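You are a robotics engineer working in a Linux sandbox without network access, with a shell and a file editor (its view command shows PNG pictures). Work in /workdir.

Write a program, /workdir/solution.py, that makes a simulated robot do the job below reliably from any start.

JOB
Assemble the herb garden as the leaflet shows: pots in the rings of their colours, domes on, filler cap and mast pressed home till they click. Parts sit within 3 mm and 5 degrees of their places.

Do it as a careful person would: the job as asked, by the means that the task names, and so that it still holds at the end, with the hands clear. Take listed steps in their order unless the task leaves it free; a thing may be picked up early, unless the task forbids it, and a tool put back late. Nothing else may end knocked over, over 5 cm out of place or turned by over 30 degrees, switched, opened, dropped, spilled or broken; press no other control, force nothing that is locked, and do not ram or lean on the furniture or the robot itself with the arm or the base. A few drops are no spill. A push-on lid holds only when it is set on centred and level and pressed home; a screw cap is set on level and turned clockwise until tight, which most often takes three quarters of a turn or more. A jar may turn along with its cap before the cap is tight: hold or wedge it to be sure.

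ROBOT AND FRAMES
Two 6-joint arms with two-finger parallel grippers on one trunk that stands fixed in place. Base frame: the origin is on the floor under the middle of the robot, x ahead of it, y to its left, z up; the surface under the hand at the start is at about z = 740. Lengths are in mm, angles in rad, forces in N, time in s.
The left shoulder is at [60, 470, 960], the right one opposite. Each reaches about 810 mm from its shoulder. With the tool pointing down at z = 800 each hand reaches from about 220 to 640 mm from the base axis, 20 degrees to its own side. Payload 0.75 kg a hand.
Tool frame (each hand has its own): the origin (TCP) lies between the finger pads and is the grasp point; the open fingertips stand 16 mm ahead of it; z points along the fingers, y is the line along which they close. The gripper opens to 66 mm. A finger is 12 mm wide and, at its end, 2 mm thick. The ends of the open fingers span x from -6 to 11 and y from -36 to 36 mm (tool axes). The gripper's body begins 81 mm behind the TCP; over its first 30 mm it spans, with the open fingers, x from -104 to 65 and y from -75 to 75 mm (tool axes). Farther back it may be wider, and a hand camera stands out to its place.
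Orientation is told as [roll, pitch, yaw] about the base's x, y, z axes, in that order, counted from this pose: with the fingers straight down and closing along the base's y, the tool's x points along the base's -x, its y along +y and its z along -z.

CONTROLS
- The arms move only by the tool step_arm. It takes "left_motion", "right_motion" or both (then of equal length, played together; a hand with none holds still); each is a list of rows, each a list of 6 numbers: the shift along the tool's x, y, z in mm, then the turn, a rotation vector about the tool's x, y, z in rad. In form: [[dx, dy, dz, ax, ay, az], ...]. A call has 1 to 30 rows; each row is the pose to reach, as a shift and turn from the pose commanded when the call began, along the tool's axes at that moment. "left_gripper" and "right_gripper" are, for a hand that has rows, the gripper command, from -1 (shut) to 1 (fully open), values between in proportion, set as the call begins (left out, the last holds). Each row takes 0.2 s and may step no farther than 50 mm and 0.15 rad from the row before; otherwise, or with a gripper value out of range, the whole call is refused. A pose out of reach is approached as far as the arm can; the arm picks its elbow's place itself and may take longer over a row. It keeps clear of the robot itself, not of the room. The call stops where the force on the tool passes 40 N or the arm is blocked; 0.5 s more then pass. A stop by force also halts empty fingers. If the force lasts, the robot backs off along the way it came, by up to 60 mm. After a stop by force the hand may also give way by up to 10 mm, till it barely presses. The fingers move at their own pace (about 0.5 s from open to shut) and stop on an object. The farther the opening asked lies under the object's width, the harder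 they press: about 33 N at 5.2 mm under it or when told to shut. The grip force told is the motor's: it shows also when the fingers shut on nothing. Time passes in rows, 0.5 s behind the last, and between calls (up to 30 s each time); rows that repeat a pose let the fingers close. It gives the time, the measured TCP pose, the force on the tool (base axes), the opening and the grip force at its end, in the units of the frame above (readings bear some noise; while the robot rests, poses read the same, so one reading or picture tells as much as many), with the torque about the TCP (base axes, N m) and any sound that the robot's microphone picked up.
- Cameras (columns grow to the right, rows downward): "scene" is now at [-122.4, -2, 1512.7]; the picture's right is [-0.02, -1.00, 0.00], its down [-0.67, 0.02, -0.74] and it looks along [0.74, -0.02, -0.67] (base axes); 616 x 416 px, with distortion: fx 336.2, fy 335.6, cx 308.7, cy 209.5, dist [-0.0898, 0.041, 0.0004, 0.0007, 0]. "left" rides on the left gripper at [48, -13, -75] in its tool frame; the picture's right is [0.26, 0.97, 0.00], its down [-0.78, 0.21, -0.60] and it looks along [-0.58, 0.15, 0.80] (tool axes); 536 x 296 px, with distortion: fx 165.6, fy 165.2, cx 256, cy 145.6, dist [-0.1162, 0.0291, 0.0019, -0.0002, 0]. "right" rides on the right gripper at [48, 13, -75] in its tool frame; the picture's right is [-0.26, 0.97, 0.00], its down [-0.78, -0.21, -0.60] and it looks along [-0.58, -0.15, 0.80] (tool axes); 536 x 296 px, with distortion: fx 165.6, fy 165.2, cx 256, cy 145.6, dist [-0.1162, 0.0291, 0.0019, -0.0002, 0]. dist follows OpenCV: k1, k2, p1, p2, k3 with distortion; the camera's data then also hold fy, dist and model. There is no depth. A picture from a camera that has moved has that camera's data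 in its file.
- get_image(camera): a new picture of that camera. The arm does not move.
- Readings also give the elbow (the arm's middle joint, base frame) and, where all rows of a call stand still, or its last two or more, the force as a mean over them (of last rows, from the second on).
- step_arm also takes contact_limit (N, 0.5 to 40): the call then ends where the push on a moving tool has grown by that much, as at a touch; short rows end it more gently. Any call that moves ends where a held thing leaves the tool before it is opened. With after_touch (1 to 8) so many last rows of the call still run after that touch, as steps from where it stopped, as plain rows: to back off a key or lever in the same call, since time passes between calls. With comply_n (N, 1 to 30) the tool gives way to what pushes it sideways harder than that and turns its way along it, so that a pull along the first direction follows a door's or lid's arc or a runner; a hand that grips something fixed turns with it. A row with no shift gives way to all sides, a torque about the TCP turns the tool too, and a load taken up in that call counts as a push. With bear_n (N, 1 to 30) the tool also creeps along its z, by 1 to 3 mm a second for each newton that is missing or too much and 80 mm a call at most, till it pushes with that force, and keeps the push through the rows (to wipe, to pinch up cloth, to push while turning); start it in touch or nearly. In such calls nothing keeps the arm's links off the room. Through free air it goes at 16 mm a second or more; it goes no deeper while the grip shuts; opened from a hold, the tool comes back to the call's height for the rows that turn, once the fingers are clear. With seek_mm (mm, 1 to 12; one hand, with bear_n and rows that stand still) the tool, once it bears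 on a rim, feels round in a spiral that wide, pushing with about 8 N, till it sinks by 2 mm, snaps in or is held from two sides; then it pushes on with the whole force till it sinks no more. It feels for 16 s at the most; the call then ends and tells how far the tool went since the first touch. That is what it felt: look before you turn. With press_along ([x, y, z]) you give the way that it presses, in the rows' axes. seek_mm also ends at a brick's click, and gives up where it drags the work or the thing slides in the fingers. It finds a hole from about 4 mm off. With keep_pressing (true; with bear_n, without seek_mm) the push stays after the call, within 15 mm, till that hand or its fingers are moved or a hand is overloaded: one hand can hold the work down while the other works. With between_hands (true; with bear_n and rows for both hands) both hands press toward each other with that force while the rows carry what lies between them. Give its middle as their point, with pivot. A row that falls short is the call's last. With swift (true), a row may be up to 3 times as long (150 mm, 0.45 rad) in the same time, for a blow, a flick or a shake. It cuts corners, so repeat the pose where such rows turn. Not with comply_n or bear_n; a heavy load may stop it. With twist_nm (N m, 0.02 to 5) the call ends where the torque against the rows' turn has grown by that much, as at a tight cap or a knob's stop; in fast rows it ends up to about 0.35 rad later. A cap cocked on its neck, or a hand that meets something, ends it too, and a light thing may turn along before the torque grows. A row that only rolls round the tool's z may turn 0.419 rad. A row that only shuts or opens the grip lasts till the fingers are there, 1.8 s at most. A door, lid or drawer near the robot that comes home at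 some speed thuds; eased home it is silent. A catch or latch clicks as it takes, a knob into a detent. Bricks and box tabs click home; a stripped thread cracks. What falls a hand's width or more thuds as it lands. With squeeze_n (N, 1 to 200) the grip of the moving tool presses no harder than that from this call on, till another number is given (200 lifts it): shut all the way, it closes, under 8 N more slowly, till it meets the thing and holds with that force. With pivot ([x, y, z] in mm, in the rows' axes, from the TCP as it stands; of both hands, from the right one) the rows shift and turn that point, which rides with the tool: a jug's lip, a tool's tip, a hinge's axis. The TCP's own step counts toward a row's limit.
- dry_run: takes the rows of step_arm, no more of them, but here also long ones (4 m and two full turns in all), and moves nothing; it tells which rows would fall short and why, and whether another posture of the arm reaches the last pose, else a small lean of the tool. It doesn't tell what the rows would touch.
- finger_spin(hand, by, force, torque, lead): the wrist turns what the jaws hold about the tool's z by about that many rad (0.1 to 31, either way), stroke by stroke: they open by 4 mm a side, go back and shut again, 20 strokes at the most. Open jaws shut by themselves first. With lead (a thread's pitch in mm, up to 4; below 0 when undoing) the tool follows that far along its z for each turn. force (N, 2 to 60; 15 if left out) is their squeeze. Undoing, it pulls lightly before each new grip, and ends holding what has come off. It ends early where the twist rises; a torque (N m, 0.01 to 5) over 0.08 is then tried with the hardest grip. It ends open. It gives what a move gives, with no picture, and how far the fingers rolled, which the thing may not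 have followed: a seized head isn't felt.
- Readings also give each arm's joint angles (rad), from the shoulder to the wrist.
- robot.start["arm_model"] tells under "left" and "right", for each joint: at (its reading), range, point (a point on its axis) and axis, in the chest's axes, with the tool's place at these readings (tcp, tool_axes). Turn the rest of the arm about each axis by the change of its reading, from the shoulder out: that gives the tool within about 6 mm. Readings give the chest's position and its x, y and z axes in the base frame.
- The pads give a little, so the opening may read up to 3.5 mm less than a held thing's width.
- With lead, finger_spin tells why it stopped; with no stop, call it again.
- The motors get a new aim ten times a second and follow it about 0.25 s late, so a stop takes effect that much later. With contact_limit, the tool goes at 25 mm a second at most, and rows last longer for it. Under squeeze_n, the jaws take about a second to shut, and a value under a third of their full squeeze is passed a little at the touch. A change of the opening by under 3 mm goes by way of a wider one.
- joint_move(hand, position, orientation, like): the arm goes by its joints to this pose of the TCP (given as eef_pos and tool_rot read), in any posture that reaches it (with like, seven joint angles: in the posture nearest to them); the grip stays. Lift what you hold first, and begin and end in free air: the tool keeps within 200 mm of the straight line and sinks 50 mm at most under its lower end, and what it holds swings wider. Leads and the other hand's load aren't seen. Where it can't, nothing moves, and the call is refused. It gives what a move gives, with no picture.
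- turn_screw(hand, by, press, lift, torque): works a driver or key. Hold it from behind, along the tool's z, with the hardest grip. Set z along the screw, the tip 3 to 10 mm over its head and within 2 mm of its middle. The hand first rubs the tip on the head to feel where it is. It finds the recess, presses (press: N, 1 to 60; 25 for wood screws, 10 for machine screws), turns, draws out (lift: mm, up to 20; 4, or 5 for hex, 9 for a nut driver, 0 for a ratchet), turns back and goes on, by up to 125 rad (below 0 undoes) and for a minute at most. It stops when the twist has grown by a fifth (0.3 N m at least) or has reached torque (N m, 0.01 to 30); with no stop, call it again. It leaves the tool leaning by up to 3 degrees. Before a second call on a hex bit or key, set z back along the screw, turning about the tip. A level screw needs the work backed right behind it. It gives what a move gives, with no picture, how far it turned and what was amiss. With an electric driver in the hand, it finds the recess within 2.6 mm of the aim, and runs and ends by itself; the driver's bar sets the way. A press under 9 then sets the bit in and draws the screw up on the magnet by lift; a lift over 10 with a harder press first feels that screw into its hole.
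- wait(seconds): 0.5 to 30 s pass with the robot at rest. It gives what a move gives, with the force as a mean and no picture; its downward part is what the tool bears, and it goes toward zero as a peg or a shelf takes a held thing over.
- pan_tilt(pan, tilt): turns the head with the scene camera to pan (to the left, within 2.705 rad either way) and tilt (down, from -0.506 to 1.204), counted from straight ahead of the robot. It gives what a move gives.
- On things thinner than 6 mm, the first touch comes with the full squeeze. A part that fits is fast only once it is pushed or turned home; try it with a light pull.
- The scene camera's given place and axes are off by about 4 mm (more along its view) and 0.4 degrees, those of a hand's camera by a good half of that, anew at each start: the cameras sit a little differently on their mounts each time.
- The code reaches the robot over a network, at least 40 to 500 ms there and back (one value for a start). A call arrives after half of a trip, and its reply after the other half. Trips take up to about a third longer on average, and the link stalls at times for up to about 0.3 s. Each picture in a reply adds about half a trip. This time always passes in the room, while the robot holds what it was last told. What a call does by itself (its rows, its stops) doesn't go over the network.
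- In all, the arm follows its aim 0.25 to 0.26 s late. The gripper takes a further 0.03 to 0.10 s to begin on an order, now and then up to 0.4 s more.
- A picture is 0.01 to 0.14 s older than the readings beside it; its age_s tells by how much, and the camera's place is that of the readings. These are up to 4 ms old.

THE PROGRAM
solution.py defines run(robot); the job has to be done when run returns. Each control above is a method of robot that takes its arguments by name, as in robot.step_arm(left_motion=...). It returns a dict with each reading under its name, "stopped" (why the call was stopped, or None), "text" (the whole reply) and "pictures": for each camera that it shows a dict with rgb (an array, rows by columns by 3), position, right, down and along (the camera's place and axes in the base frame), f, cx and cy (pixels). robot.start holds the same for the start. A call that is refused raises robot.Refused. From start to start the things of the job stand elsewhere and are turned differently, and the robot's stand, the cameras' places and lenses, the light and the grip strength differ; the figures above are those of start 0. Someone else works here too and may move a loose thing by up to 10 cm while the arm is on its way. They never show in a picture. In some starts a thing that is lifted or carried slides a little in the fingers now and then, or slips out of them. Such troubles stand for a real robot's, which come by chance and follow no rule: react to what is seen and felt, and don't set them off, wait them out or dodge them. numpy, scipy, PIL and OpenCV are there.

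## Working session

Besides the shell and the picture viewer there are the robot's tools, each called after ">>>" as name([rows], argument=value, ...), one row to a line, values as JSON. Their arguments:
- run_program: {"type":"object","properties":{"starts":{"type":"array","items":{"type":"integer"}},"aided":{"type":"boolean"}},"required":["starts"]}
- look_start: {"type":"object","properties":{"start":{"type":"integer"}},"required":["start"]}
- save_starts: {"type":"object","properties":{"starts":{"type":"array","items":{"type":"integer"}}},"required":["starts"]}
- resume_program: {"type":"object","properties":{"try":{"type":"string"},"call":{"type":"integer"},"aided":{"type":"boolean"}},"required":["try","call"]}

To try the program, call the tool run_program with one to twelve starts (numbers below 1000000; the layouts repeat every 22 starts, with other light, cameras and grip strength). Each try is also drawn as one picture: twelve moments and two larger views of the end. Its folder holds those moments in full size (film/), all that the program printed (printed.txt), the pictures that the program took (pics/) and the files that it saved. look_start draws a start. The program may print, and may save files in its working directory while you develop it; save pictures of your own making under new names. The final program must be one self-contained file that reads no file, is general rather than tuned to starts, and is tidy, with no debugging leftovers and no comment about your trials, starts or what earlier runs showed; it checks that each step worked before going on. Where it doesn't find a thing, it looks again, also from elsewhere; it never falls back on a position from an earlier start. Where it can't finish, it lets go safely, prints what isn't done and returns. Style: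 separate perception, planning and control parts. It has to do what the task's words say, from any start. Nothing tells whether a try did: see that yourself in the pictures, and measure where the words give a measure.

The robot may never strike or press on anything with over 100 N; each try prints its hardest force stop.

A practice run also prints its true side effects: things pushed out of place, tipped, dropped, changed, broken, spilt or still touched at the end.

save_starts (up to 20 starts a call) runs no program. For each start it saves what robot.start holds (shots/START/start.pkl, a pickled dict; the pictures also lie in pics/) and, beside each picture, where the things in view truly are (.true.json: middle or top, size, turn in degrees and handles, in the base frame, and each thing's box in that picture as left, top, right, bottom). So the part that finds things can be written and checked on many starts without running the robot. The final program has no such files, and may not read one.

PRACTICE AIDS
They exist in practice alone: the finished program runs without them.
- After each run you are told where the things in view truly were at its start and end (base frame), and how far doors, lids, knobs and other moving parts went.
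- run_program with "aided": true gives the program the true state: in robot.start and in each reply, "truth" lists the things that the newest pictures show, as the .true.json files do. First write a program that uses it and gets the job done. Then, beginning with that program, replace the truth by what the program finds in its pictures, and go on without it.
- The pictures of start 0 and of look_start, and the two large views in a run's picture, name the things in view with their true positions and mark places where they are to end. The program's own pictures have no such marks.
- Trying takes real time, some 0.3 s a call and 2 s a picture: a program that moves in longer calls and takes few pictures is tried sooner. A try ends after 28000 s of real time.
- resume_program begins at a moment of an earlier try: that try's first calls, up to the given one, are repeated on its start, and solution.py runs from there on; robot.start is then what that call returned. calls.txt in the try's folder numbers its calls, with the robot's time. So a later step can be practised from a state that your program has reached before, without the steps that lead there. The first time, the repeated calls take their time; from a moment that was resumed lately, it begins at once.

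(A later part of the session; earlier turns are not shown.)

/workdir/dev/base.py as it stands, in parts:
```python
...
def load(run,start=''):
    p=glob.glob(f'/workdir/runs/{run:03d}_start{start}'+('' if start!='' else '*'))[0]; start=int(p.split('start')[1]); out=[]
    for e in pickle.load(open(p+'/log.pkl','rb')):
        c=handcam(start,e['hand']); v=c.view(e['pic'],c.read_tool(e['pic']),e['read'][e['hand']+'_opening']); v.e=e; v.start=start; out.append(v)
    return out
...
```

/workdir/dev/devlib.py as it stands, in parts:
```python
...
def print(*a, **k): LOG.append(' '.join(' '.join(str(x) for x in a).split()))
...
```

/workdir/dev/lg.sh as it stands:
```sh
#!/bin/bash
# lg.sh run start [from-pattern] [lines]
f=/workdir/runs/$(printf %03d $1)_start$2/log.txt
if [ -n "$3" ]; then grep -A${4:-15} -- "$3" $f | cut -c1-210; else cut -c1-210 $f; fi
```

```bash
cd /workdir && dev/lg.sh 20 6 "== mast" 70; cat dev/base.py
```

```text
== mast: call 353, t=637
v162 close_in mast [ 0.56 0.15 0.77 -0. -0.72 -0.06] lean 46 holder 0.99/79 | mast 0.68/50 | mast 0.79/81 | mast 0.71/80
v163 holds mast opening 15.0 tilt 1.1 slip [-1.66 -1.15 0.82] 1.6 mast 0.69/65 | mast 0.84/77 | mast 0.82/74
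v164 holds mast opening 15.0 tilt 0.2 slip [ 0.12 0.08 -0.14] 0.5 mast 0.77/73 | mast 0.77/71
v165 off [ 4.38 -5.13 67.8 ] rot [-1.07 1.37 0.1 ] F [0.5, 0.1, 0.9] trough 0.95/177 | mast 0.85/164 TRUE [10.77 0.85 65. ] tilt 3
v166 off [14.51 -1.47 64.24] rot [-2.6 0.96 -0.45] F [-0.3, -0.5, -0.2] trough 0.96/146 | mast 0.96/138 TRUE [10.77 0.85 64. ] tilt 3
v167 holds mast opening 15.0 tilt 0.7 slip [-0.25 -0.04 0.21] 0.2 mast 0.88/89
v168 off [ 1.42 0.69 59.3 ] rot [-0.07 -0.02 0. ] F [2.2, 0.8, 1.2] trough 0.96/145 | mast 0.90/136 TRUE [ 2.73 0.3 58. ] tilt 1
v169 off [ 1.05 -0.22 53.93] rot [-0.16 0.21 -0.24] F [1.4, -0.3, 0.5] trough 0.96/140 | mast 0.93/140 TRUE [ 0.77 -0.08 52. ] tilt 0
v170 off [-0.91 1.4 53.45] rot [ 0.07 -0.04 0.28] F [0.4, 0.0, 0.2] trough 0.96/136 | mast 0.93/141 TRUE [-0.21 -0.27 51. ] tilt 1
v171 off [-0.15 -1.4 50.5 ] rot [-0.07 0.25 0.31] F [2.1, 0.7, 0.0] trough 0.96/130 | mast 0.96/137 TRUE [-0.02 -1.25 48. ] tilt 1
v172 off [-1.9 -0. 54.08] rot [0.2 0.14 0.31] F [2.0, 1.5, 1.0] trough 0.96/137 | mast 0.93/140 TRUE [-1. -1.44 52. ] tilt 1
v173 off [ 0.52 -0.58 50.71] rot [-0.26 0.28 -0.23] F [3.2, 1.6, 0.9] trough 0.96/132 | mast 0.94/139 TRUE [-0.02 -1.25 48. ] tilt 1
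v174 off [ 0.59 -0.23 49.7 ] rot [-0.2 -0.28 -0.32] F [1.9, 1.2, -0.5] trough 0.94/176 | mast 0.81/186 TRUE [ 0.17 -2.23 48. ] tilt 1
v175 holds mast opening 14.9 tilt 2.5 slip [-0.01 0.05 0.05] 0.2 mast 0.80/83 | mast 0.78/83
v176 off [ 2.77 2.67 45.1 ] rot [-0.56 -0.88 -0.19] F [0.0, 0.5, 1.9] trough 0.95/180 | mast 0.80/182 TRUE [-0.02 -1.25 44. ] tilt 1
v177 holds mast opening 15.0 tilt 2.8 slip [-0.88 -0.25 0.64] 0.1 mast 0.83/84
v178 off [ 3.95 3.23 10.74] rot [-1.16 -0.57 -0.33] F [0.0, 0.4, 1.7] trough 0.94/178 | mast 0.69/149 | mast 0.69/148 TRUE [-0.21 -0.27 10. ] tilt 0
[394 step_arm] ['heard: snap']
== lamp: call 398, t=727
v184 close_in lamp [ 0.41 -0.42 1.13 -0.04 -0.11 -0.2 ] lean 54 lamp 0.93/158 | lamp 0.86/168 | lamp 0.80/116 | lamp 0.75/105 | lamp 0.85/111
v185 holds lamp opening 23.3 tilt 0.7 slip [1.36 0.21 0.93] 2.0 lamp 0.84/111
v186 holds lamp opening 23.3 tilt 0.9 slip [ 0.15 -0.09 -0.05] 0.2 lamp 0.84/109
v187 off [ 0.02 -2.7 45.3 ] rot [-0.11 1.03 -0.13] F [-0.3, 0.2, 1.1] trough 0.65/53 | mast 0.85/120 | lamp 0.95/161 TRUE [ 3.87 -2.76 45. ] tilt 1
v188 off [ 1.47 -3.5 44.58] rot [ 0.09 0.87 -0.37] F [0.0, 1.1, -0.6] trough 0.75/135 | mast 0.90/161 | lamp 0.63/104 | lamp 0.64/107 TRUE [ 3.87 -2.76 44. ] tilt 1
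v189 holds lamp opening 23.2 tilt 0.7 slip [ 0.01 -0.04 -0. ] 0.0 lamp 0.91/120
v190 off [ 0.01 -0.37 37.3 ] rot [0.26 0.34 0.13] F [-0.5, 0.1, 0.0] trough 0.77/139 | mast 0.89/159 | lamp 0.61/111 | lamp 0.61/111 TRUE [ 2.32 -0.01 37. ] tilt 1
v191 off [ 0.25 -0.26 35.66] rot [0.17 0.53 0.37] F [-0.5, 1.7, -0.7] trough 0.65/58 | mast 0.85/117 | lamp 0.93/159 TRUE [ 1.34 -0.2 35. ] tilt 1
v192 holds lamp opening 23.2 tilt 0.5 slip [-0.03 -0.01 0.02] 0.0 lamp 0.86/112
v193 off [-0.6 -0.17 18.25] rot [-0.23 0.57 0.56] F [0.6, -0.6, 0.5] trough 0.64/58 | mast 0.77/100 | lamp 0.92/145 TRUE [ 0.36 -0.39 17. ] tilt 1
v194 holds lamp opening 23.2 tilt 0.7 slip [-0.01 0.01 0. ] 0.0 lamp 0.86/112
v195 off [-0.25 0.04 1.01] rot [-0.51 0.13 0.19] F [1.5, 0.0, 0.8] trough 0.66/68 | mast 0.84/75 | lamp 0.96/136 TRUE [ 0.36 -0.39 0. ] tilt 1
[434 step_arm] ['heard: pop']
v196 seated [-0.36 0.23 -0.8 1.25 -0.69 -0.05] trough 0.65/75 | mast 0.89/79 | lamp 0.96/192
The herb garden is assembled.
{'float': '', 'deck': 'TRUE [-0.68 1.05 0. ] tilt 0', 'cap': 'TRUE [-0.31 0.44 0.2 ] tilt 0', 'green pot': 'TRUE [-1.17 1.67 -0.5 ] tilt 0', 'yellow pot': 'TRUE [-0.89 1.31 -0.5 ] tilt 0', 'purple pot': 'TRUE [
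real 1544 s
import sys,glob,pickle,json
for f in sorted(glob.glob('/workdir/src/[a-y]_*.py')): exec(compile(open(f).read(),f,'exec'))
np.set_printoptions(precision=2,suppress=True,linewidth=200)
def draw(view,items,scale=3,crop=True,rot180=False,pad=15,size=None):
    im=cv2.resize(view.rgb.astype(np.uint8),None,fx=scale,fy=scale,interpolation=cv2.INTER_CUBIC)[:,:,::-1].copy()
    allp=[]
    for shape,T in items:
        o=Outline(view,shape,T)
        if not len(o): continue
        d,c=o.match(1.5)
        for p,dd,cc in zip(o.pixels,d,c):
            cv2.circle(im,tuple(np.rint((p+0.5)*scale-0.5).astype(int)),1,(0,255,0) if cc>0.15 and abs(dd)<0.9 else (0,0,255),-1)
        allp.append(o.pixels)
    if crop and allp:
        a=np.vstack(allp); lo=((a.min(0)-pad).clip(0)*scale).astype(int); hi=((a.max(0)+pad)*scale).astype(int)
        im=im[lo[1]:hi[1],lo[0]:hi[0]]
    if rot180: im=im[::-1,::-1].copy()
    return im
def montage(ims,cols,out='/workdir/m.png',cell=(400,300),labels=None):
    w,h=cell; M=np.zeros((h*((len(ims)+cols-1)//cols),w*cols,3),np.uint8)
    for k,i in enumerate(ims):
        s=min(w/i.shape[1],h/i.shape[0]); i=cv2.resize(i,(max(1,int(i.shape[1]*s)),max(1,int(i.shape[0]*s))),interpolation=cv2.INTER_AREA if s<1 else cv2.INTER_LINEAR)
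        if labels: cv2.putText(i,str(labels[k]),(2,12),0,0.45,(0,255,255),1)
        M[k//cols*h:k//cols*h+i.shape[0],k%cols*w:k%cols*w+i.shape[1]]=i
    cv2.imwrite(out,M)
R0=np.diag([-1.,1,-1])
def rotm(rpy): return Rotation.from_euler('xyz',rpy).as_matrix()@R0
_cams={}
def handcam(start,h):
    if (start,h) not in _cams:
        d=pickle.load(open(f'/workdir/shots/{start}/start.pkl','rb'))
        _cams[start,h]=HandCamera(d['pictures'][h],pose(d[h+'_eef_pos'],rotm(d[h+'_tool_rot'])),d[h+'_opening'])
    return _cams[start,h]
def load(run,start=''):
    p=glob.glob(f'/workdir/runs/{run:03d}_start{start}'+('' if start!='' else '*'))[0]; start=int(p.split('start')[1]); out=[]
    for e in pickle.load(open(p+'/log.pkl','rb')):
        c=handcam(start,e['hand']); v=c.view(e['pic'],c.read_tool(e['pic']),e['read'][e['hand']+'_opening']); v.e=e; v.start=start; out.append(v)
    return out
def things(start):
    T={}
    for c in ['scene','left','right']:
        for t in json.load(open(f'/workdir/shots/{start}/pics/000_{c}.true.json'))['things']: T[(t['name'],tuple(t['centre']))]=t
    return list(T.values())
OFF={'herb trough':(0,-18.5),'grow lamp':(0,0)}
def tpose(t):
    T=upright(t['centre'][0],t['centre'][1],t['foot_top_z'][0],t['yaw']*DEG)
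    return T@pose((*OFF.get(t['name'],(0,0)),0))
def true(start,name,i=0): return tpose([t for t in things(start) if t['name']==name][i])
NAMES = {'herb trough': 'trough', 'pot deck': 'deck', 'grow lamp': 'lamp', 'lamp mast': 'mast', 'mast holder': 'holder', 'float gauge': 'float', 'filler cap': 'cap', 'basil pot': 'green pot', 'thyme pot': 'yellow pot', 'sage pot': 'purple pot', 'seedling dome': 'dome'}
def tposes(truth):
    out={}; k=0
    for t in truth or []:
        n=NAMES.get(t['name'])
        if n is None: continue
        if n=='dome': n=list(RING_XY)[k]+' dome'; k+=1
        out[n]=tpose(t)
    return out
def deg(t): return np.r_[t[:3],t[3:]/DEG]
def views(run,start):
    L=pickle.load(open(f'/workdir/runs/{run:03d}_start{start}/log.pkl','rb')); out=[]; cams={}
    for e in L['views']:
        if e['hand']=='scene': v=View(e['pic'])
        else:
            h=e['hand']
            if h not in cams:
                c=HandCamera.__new__(HandCamera); c.mount=e['mount']; w=View(e['pic'],pose(rotation=rot(X*np.pi))); c.size=w.rgb.shape[1::-1]
                px=np.stack(np.meshgrid(*(np.arange(0.5,n,2) for n in c.size)),-1); c.rays=apply(c.mount@w.camera,w.on_plane(px,-200)); c.masks={}; cams[h]=c
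            v=cams[h].view(e['pic'],e['tool'],e['opening'])
        v.e=e; v.tag=e['tag']; v.hand=e['hand']; v.W=tposes(e['truth']); v.start=start; out.append(v)
    return out
def crop(v,p,r,scale=4):
    c=v.project(np.array(p,float)); k=max(8,int(r*v.focal[0]/norm(v.eye-p))); x,y=np.rint(c).astype(int)
    im=np.pad(v.rgb.astype(np.uint8),((400,400),(400,400),(0,0)))[np.clip(y,-200,500)+400-k:np.clip(y,-200,500)+400+k,np.clip(x,-200,700)+400-k:np.clip(x,-200,700)+400+k,::-1]
    im=cv2.resize(im,None,fx=scale,fy=scale,interpolation=cv2.INTER_CUBIC)
    return im if v.hand=='scene' else im[::-1,::-1].copy()
def state(run,start,step):
    d=pickle.load(open(f'/workdir/runs/{run:03d}_start{start}/state_{step.replace(" ","_")}.pkl','rb')); job=Job.__new__(Job); b=job.body=Body.__new__(Body); job.layout=b.layout=Layout(); job.layout.__dict__.update(d['layout']); job.arms=b.arms={}; b.__dict__.update(d.get('body',{}))
    for s in d['arms']:
        a=job.arms[s]=Arm.__new__(Arm); a.__dict__.update(d['arms'][s])
    return job
```

```bash
cd /workdir && cat > dev/calls.py <<'E'
import sys,pickle,numpy as np
np.set_printoptions(precision=2,suppress=True,linewidth=220)
run,start,a,b=map(int,sys.argv[1:5])
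L=pickle.load(open(f'/workdir/runs/{run:03d}_start{start}/log.pkl','rb'))
off=int(sys.argv[5]) if len(sys.argv)>5 else 0
for i,c in enumerate(L['calls'],1+off):
    if a<=i<=b:
        o=c['out']; s=[k for k in ('left','right') if k+'_motion' in c['args']]
        if c['name']!='step_arm': print(i,c['name'],c['args']); continue
        s=s[0]; m=np.array(c['args'][s+'_motion'])
        print(i,s,len(m),'last',m[-1],'g',c['args'].get(s+'_gripper'),'pos',o[s+'_eef_pos'],'rot',o[s+'_tool_rot'],'F',o[s+'_contact_force'],'op',o[s+'_opening'],o.get('heard') or '',o.get('stopped') or '')
E
python dev/calls.py 20 6 420 440; python dev/calls.py 20 8 350 362
```

```text
420 right 9 last [-39.99 -39.01  61.08  -0.45   0.14  -0.57] g 1.0 pos [478.5, -107.8, 1073.3] rot [-0.059, -0.613, 1.864] F [-6.9, -4.0, -3.7] op 66.0  
421 get_image {'camera': 'right'}
422 get_image {'camera': 'left'}
423 left 3 last [ 5.22  4.04  9.03 -0.01 -0.01 -0.  ] g None pos [415.4, -23.8, 1023.9] rot [0.065, -0.944, -0.276] F [-0.5, 0.1, 0.0] op 23.2  
424 get_image {'camera': 'right'}
425 right 9 last [ 14.27  81.84 -32.26   0.44  -0.14   0.57] g 1.0 pos [409.5, -156.3, 1078.2] rot [-0.021, -0.775, 1.127] F [4.3, 2.4, 1.2] op 66.0  
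426 get_image {'camera': 'right'}
427 left 7 last [16.29 -0.9  10.38  0.   -0.    0.01] g None pos [415.4, -22.8, 1004.9] rot [0.065, -0.951, -0.274] F [0.6, -0.6, 0.5] op 23.2  
428 get_image {'camera': 'left'}
429 get_image {'camera': 'right'}
430 left 5 last [16.5  -3.37  8.03  0.   -0.01  0.01] g None pos [414.9, -23.1, 988.1] rot [0.063, -0.96, -0.281] F [1.5, 0.0, 0.8] op 23.2  
431 get_image {'camera': 'left'}
432 get_image {'camera': 'right'}
433 left 3 last [0. 0. 0. 0. 0. 0.] g 0.06666666666666665 pos [412.6, -24.8, 987.5] rot [0.068, -0.96, -0.29] F [-1.0, 0.4, 0.9] op 35.3  
434 left 5 last [-41.74   3.59 -56.54   0.02  -0.02  -0.04] g None pos [392.1, -21.1, 1026.9] rot [0.08, -0.96, -0.297] F [0.0, -0.6, -2.7] op 35.3 pop 
435 get_image {'camera': 'right'}
436 left 22 last [ 108.13  470.78 -126.38   -0.13    1.01   -0.18] g 1.0 pos [337.3, 474.6, 1030.8] rot [0.024, 0.017, -0.026] F [-3.2, -0.7, -2.8] op 66.0  
437 right 15 last [ 253.32  -86.45 -173.37    0.39    0.68    1.03] g 1.0 pos [347.1, -465.8, 1030.9] rot [0.047, -0.03, 0.045] F [-3.7, 0.3, -1.9] op 66.0  
438 get_image {'camera': 'scene'}
350 get_image {'camera': 'right'}
351 left 6 last [-1.62 -2.66 -6.52 -0.03 -0.03  0.01] g None pos [380.5, 22.8, 1011.0] rot [-0.007, -0.504, -1.623] F [3.3, -3.3, 0.6] op 41.5  
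352 get_image {'camera': 'left'}
353 get_image {'camera': 'right'}
354 left 3 last [ -8.7   -0.88 -16.52  -0.01  -0.     0.  ] g None pos [378.1, 24.0, 1018.4] rot [-0.014, -0.499, -1.618] F [-1.1, 0.9, -4.1] op 41.5  
355 left 4 last [ 8.21  2.66 17.21  0.03  0.03 -0.01] g None pos [379.1, 23.1, 1025.7] rot [-0.012, -0.494, -1.625] F [-1.4, 2.3, -0.5] op 41.5  
356 get_image {'camera': 'right'}
357 left 3 last [ 4.8   1.58  5.79 -0.    0.   -0.01] g None pos [379.1, 22.7, 1019.5] rot [-0.011, -0.497, -1.63] F [0.6, -0.8, 0.4] op 41.5  
358 get_image {'camera': 'right'}
359 left 3 last [ 0.64 -0.04  0.76  0.    0.   -0.  ] g None pos [379.7, 24.0, 1017.2] rot [-0.014, -0.489, -1.62] F [-2.5, 2.3, -0.8] op 41.5  
360 get_image {'camera': 'right'}
361 right 11 last [-36.62 -52.46  41.92  -0.59   0.14  -0.76] g 1.0 pos [467.4, -99.5, 1068.1] rot [-0.049, -0.578, 1.878] F [-7.6, -4.2, -2.9] op 66.0  
362 get_image {'camera': 'right'}
```

```bash
cd /workdir && python - <<'E'
import pickle
for st in (6,):
    L=pickle.load(open(f'runs/020_start{st}/log.pkl','rb'))
    for v in L['views'][-4:]:
        for t in v['truth']:
            if t['name'] in('lamp mast','grow lamp','herb trough'): print(v['call'],t)
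    print(L['calls'][433]['out']['text'])
E
ls runs/020_start6; tail -30 runs/020_start6/printed.txt
```

```text
431 {'name': 'herb trough', 'centre': [382.0, -18.0, 776.0], 'size': [280.0, 177.0, 72.0], 'yaw': -101.0, 'tilt': 0, 'foot_top_z': [740.0, 812.0]}
431 {'name': 'grow lamp', 'centre': [411.0, -24.0, 978.0], 'size': [220.0, 111.0, 30.0], 'yaw': -101.0, 'tilt': 1, 'foot_top_z': [961.0, 994.0]}
431 {'name': 'lamp mast', 'centre': [450.0, -32.0, 877.0], 'size': [16.0, 16.0, 230.0], 'yaw': -11.0, 'tilt': 0, 'foot_top_z': [762.0, 992.0]}
432 {'name': 'herb trough', 'centre': [382.0, -18.0, 776.0], 'size': [280.0, 177.0, 72.0], 'yaw': -101.0, 'tilt': 0, 'foot_top_z': [740.0, 812.0]}
432 {'name': 'grow lamp', 'centre': [411.0, -24.0, 977.0], 'size': [220.0, 111.0, 30.0], 'yaw': -101.0, 'tilt': 1, 'foot_top_z': [961.0, 994.0]}
432 {'name': 'lamp mast', 'centre': [450.0, -32.0, 877.0], 'size': [16.0, 16.0, 230.0], 'yaw': -11.0, 'tilt': 0, 'foot_top_z': [762.0, 992.0]}
435 {'name': 'herb trough', 'centre': [382.0, -18.0, 776.0], 'size': [280.0, 177.0, 72.0], 'yaw': -101.0, 'tilt': 0, 'foot_top_z': [740.0, 812.0]}
435 {'name': 'grow lamp', 'centre': [408.0, -23.0, 975.0], 'size': [220.0, 111.0, 30.0], 'yaw': -101.0, 'tilt': 3, 'foot_top_z': [957.0, 994.0]}
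435 {'name': 'lamp mast', 'centre': [449.0, -31.0, 877.0], 'size': [16.0, 16.0, 230.0], 'yaw': -11.0, 'tilt': 1, 'foot_top_z': [762.0, 992.0]}
438 {'name': 'herb trough', 'centre': [382.0, -18.0, 776.0], 'size': [280.0, 177.0, 72.0], 'yaw': -101.0, 'tilt': 0, 'foot_top_z': [740.0, 812.0]}
438 {'name': 'grow lamp', 'centre': [408.0, -23.0, 975.0], 'size': [220.0, 111.0, 30.0], 'yaw': -101.0, 'tilt': 3, 'foot_top_z': [957.0, 994.0]}
438 {'name': 'lamp mast', 'centre': [449.0, -31.0, 877.0], 'size': [16.0, 16.0, 230.0], 'yaw': -11.0, 'tilt': 1, 'foot_top_z': [762.0, 992.0]}
time_s: 783.3
left_eef_pos: [392.1, -21.1, 1026.9]
left_tool_rot: [0.08, -0.96, -0.297]
left_contact_force: [0.0, -0.6, -2.7]
left_wrist_torque: [-0.04, -0.07, -0.09]
left_opening: 35.3
left_gripper_force: 0.0
left_joint angles: [1.213, 0.494, 0.0, 1.26, -0.963, 1.012, 1.337]
left_elbow: [129.0, 289.4, 1194.2]
right_eef_pos: [408.2, -156.8, 1078.0]
right_tool_rot: [-0.021, -0.775, 1.127]
right_contact_force: [3.4, 1.7, 0.0]
right_wrist_torque: [-0.03, 0.02, 0.02]
right_opening: 66.0
right_gripper_force: 0.0
right_joint angles: [0.586, -0.051, 0.0, 1.761, 0.503, 0.791, -0.773]
right_elbow: [97.6, -446.9, 1264.4]
left joints allow a turn about the tool's z of: [4.363, -1.571]
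chest position: [-0.1, -0.1, 960.0]
chest axes: [[1.0, 0.0, 0.0], [0.0, 1.0, 0.0], [0.0, 0.0, 1.0]]
head pan, tilt: [0.002, 0.798]
heard: pop
calls.txt
film
film.png
log.pkl
log.txt
pics
printed.txt
solution.py
state_calibration.pkl
state_cap.pkl
state_deck.pkl
state_drawing.pkl
state_float.pkl
state_green_dome.pkl
state_green_pot.pkl
state_lamp.pkl
state_mast.pkl
state_purple_dome.pkl
state_purple_pot.pkl
state_yellow_dome.pkl
state_yellow_pot.pkl
The herb garden is assembled.
```

```bash
cd /workdir && for s in 3 6 8 12; do tail -2 runs/020_start$s/log.txt | head -1 | sed 's/TRUE//g' ; done; grep -h "heard" runs/0{17,18,19,20}_start*/log.txt | sed 's/\[[0-9]* step_arm\]//' | sort | uniq -c; grep -h "close_in lamp" runs/0{18,19,20}_start*/log.txt | cut -c1-80; cat shots/0/pics/000_scene.true.json | head -c 3000
```

```text
{'float': ' [0. 1.5 0. ] tilt 0', 'deck': ' [-1. 0.5 0. ] tilt 0', 'cap': ' [0. 1.5 0.2] tilt 0', 'green pot': ' [-1. 1.5 -0.5] tilt 0', 'yellow pot': ' [-1. 1.5 -0.5] tilt 0', 'purple pot': ' [-1. 1.5 -0.5] tilt 0', 'green dome': ' [-1. 0.5 -0.2] tilt 0', 'yellow dome': ' [-1. 1.5 -0.2] tilt 0', 'purple dome': ' [-1. 0.5 -0.2] tilt 0', 'mast': ' [ 0. -0.5 0. ] tilt 0', 'lamp': ' [ 0. 0. -1.] tilt 2'}
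{'float': '', 'deck': ' [-0.68 1.05 0. ] tilt 0', 'cap': ' [-0.31 0.44 0.2 ] tilt 0', 'green pot': ' [-1.17 1.67 -0.5 ] tilt 0', 'yellow pot': ' [-0.89 1.31 -0.5 ] tilt 0', 'purple pot': ' [-0.79 1.93 -0.5 ] tilt 0', 'green dome': ' [-0.98 0.69 -0.2 ] tilt 0', 'yellow dome': ' [ 0.1 1.5 -0.2] tilt 0', 'purple dome': ' [-0.79 1.93 -0.2 ] tilt 0', 'mast': ' [-0.02 -1.25 0. ] tilt 1', 'lamp': ' [-0.05 -3.52 -2. ] tilt 3'}
{'float': ' [-0.67 0.37 0. ] tilt 0', 'deck': ' [-0.21 1.38 0. ] tilt 0', 'cap': ' [-0.68 1.05 0.2 ] tilt 0', 'green pot': ' [-0.12 0.85 -0.5 ] tilt 0', 'yellow pot': ' [-0.75 0.68 -0.5 ] tilt 0', 'purple pot': ' [-1.48 1.51 -0.5 ] tilt 0', 'green dome': ' [-0.12 0.85 -0.2 ] tilt 0', 'yellow dome': ' [ 0.25 0.79 -0.2 ] tilt 0', 'purple dome': ' [-1.48 1.51 -0.2 ] tilt 0', 'mast': ' [-0.25 -0.15 0. ] tilt 0', 'lamp': ' [-0.15 0.15 -1. ] tilt 2'}
{'float': ' [ 0.16 -0.96 -0. ] tilt 0', 'deck': ' [-1.11 0.65 0. ] tilt 0', 'cap': ' [-0.69 0.18 0.2 ] tilt 0', 'green pot': ' [ 0.33 0.35 -0.5 ] tilt 0', 'yellow pot': ' [-0.67 0.78 -0.5 ] tilt 0', 'purple pot': ' [-1.28 0.3 -0.5 ] tilt 0', 'green dome': ' [-0.98 0.88 -0.2 ] tilt 0', 'yellow dome': ' [-1.2 -0.53 -0.2 ] tilt 0', 'purple dome': ' [-0.36 0.69 -0.2 ] tilt 0', 'mast': ' [ 0.77 0.35 -0. ] tilt 0', 'lamp': ' [ 0.11 0.46 -1. ] tilt 2'}
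      5  ['heard: pop']
     36  ['heard: snap']
v203 close_in lamp [ 0.17 -1.51 0.71 -0.08 -0.22 -0.11] lean 45 lamp 0.92/167 | 
v163 close_in lamp [-0.17 1.48 0.18 -0.37 -0.25 0.11] lean 45 lamp 0.91/166 | la
v171 close_in lamp [ 0.85 0.49 0.59 -0. -0.08 0.05] lean 49 lamp 0.69/132 | lamp
v172 close_in lamp [ 0.07 -1.44 -0.57 0.13 -0.07 0.08] lean 40 lamp 0.84/170 | l
v170 close_in lamp [ 0.1 0.42 -0.26 0.32 0.03 0.11] lean 34 lamp 0.79/166 | lamp
v192 close_in lamp [ 0.11 -0.25 -0.42 -0.01 -0.07 -0.02] lean 40 lamp 0.86/168 |
v201 close_in lamp [ 1.81 0.67 1.77 -0.02 -0.23 0.2 ] lean 55 lamp 0.90/163 | la
v194 close_in lamp [-1.54 0.58 -2.01 -0.12 0.18 -0.13] lean 25 lamp 0.82/171 | l
v155 close_in lamp [-0.02 0.32 0.16 -0.04 -0.01 -0.15] lean 39 lamp 0.86/159 | l
v165 close_in lamp [ 0.72 -0.53 1. -0.03 -0.35 0.02] lean 40 lamp 0.85/142 | lam
v157 close_in lamp [ 1.41 0.04 2.19 -0.14 -0.56 0.23] lean 55 lamp 0.88/151 | la
v184 close_in lamp [ 0.41 -0.42 1.13 -0.04 -0.11 -0.2 ] lean 54 lamp 0.93/158 | 
v145 close_in lamp [ 0.36 -0.05 -1.64 -0.13 0.05 0.02] lean 25 lamp 0.81/166 | l
{"time_s": 0.0, "things": [{"name": "herb trough", "centre": [563.0, -26.0, 776.0], "size": [280.0, 177.0, 72.0], "yaw": -98.0, "tilt": 0, "foot_top_z": [740.0, 812.0], "box": [256, 212, 357, 275]}, {"name": "float gauge", "centre": [408.0, -164.0, 781.0], "size": [30.0, 30.0, 82.0], "yaw": -105.0, "tilt": 0, "foot_top_z": [740.0, 822.0], "box": [355, 270, 367, 294]}, {"name": "pot deck", "centre": [441.0, 296.0, 755.0], "size": [264.0, 124.0, 30.0], "yaw": -93.0, "tilt": 0, "foot_top_z": [740.0, 770.0], "box": [141, 263, 246, 304]}, {"name": "basil pot", "centre": [372.0, -375.0, 777.0], "size": [55.0, 55.0, 75.0], "yaw": -56.0, "tilt": 0, "foot_top_z": [740.0, 815.0], "box": [433, 277, 457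, 304]}, {"name": "seedling dome", "centre": [463.0, -443.0, 761.0], "size": [48.0, 48.0, 43.0], "yaw": -100.0, "tilt": 0, "foot_top_z": [740.0, 783.0], "box": [445, 258, 464, 277]}, {"name": "thyme pot", "centre": [526.0, -246.0, 777.0], "size": [55.0, 55.0, 75.0], "yaw": -81.0, "tilt": 0, "foot_top_z": [740.0, 815.0], "box": [376, 237, 395, 261]}, {"name": "seedling dome", "centre": [644.0, -340.0, 761.0], "size": [48.0, 48.0, 43.0], "yaw": -78.0, "tilt": 0, "foot_top_z": [740.0, 783.0], "box": [397, 216, 414, 233]}, {"name": "sage pot", "centre": [384.0, -263.0, 777.0], "size": [55.0, 55.0, 75.0], "yaw": -54.0, "tilt": 0, "foot_top_z": [740.0, 815.0], "box": [391, 275, 413, 302]}, {"name": "seedling dome", "centre": [626.0, -438.0, 761.0], "size": [48.0, 48.0, 43.0], "yaw": -52.0, "tilt": 0, "foot_top_z": [740.0, 783.0], "box": [428, 219, 444, 236]}, {"name": "grow lamp", "centre": [619.0, 284.0, 755.0], "size": [220.0, 111.0, 30.0], "yaw": -72.0, "tilt": 0, "foot_top_z": [740.0, 770.0], "box": [176, 218, 248, 258]}, {"name": "filler cap", "centre": [466.0, -332.0, 748.0], "size": [36.0, 36.0, 17.0], "yaw": -66.0, "tilt": 0, "foot_top_z": [740.0, 757.0], "box": [409, 263, 423, 277]}, {"name": "lamp mast", "centre": [626.0, -256.0, 863.0], "size": [16.0, 16.0, 230.0], "yaw": -82.0, "tilt": 0, "foot_top_z": [748.0, 978.0], "box": [378, 171, 394, 226]}, {"name": "mast holder", "centre": [626.0, -256.0, 760.0], "size": [70.0, 70.0, 40.0], "yaw": -82.0, "tilt": 0, "foot_top_z": [740.0, 780.0], "box": [367, 215, 396, 242]}]}
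```

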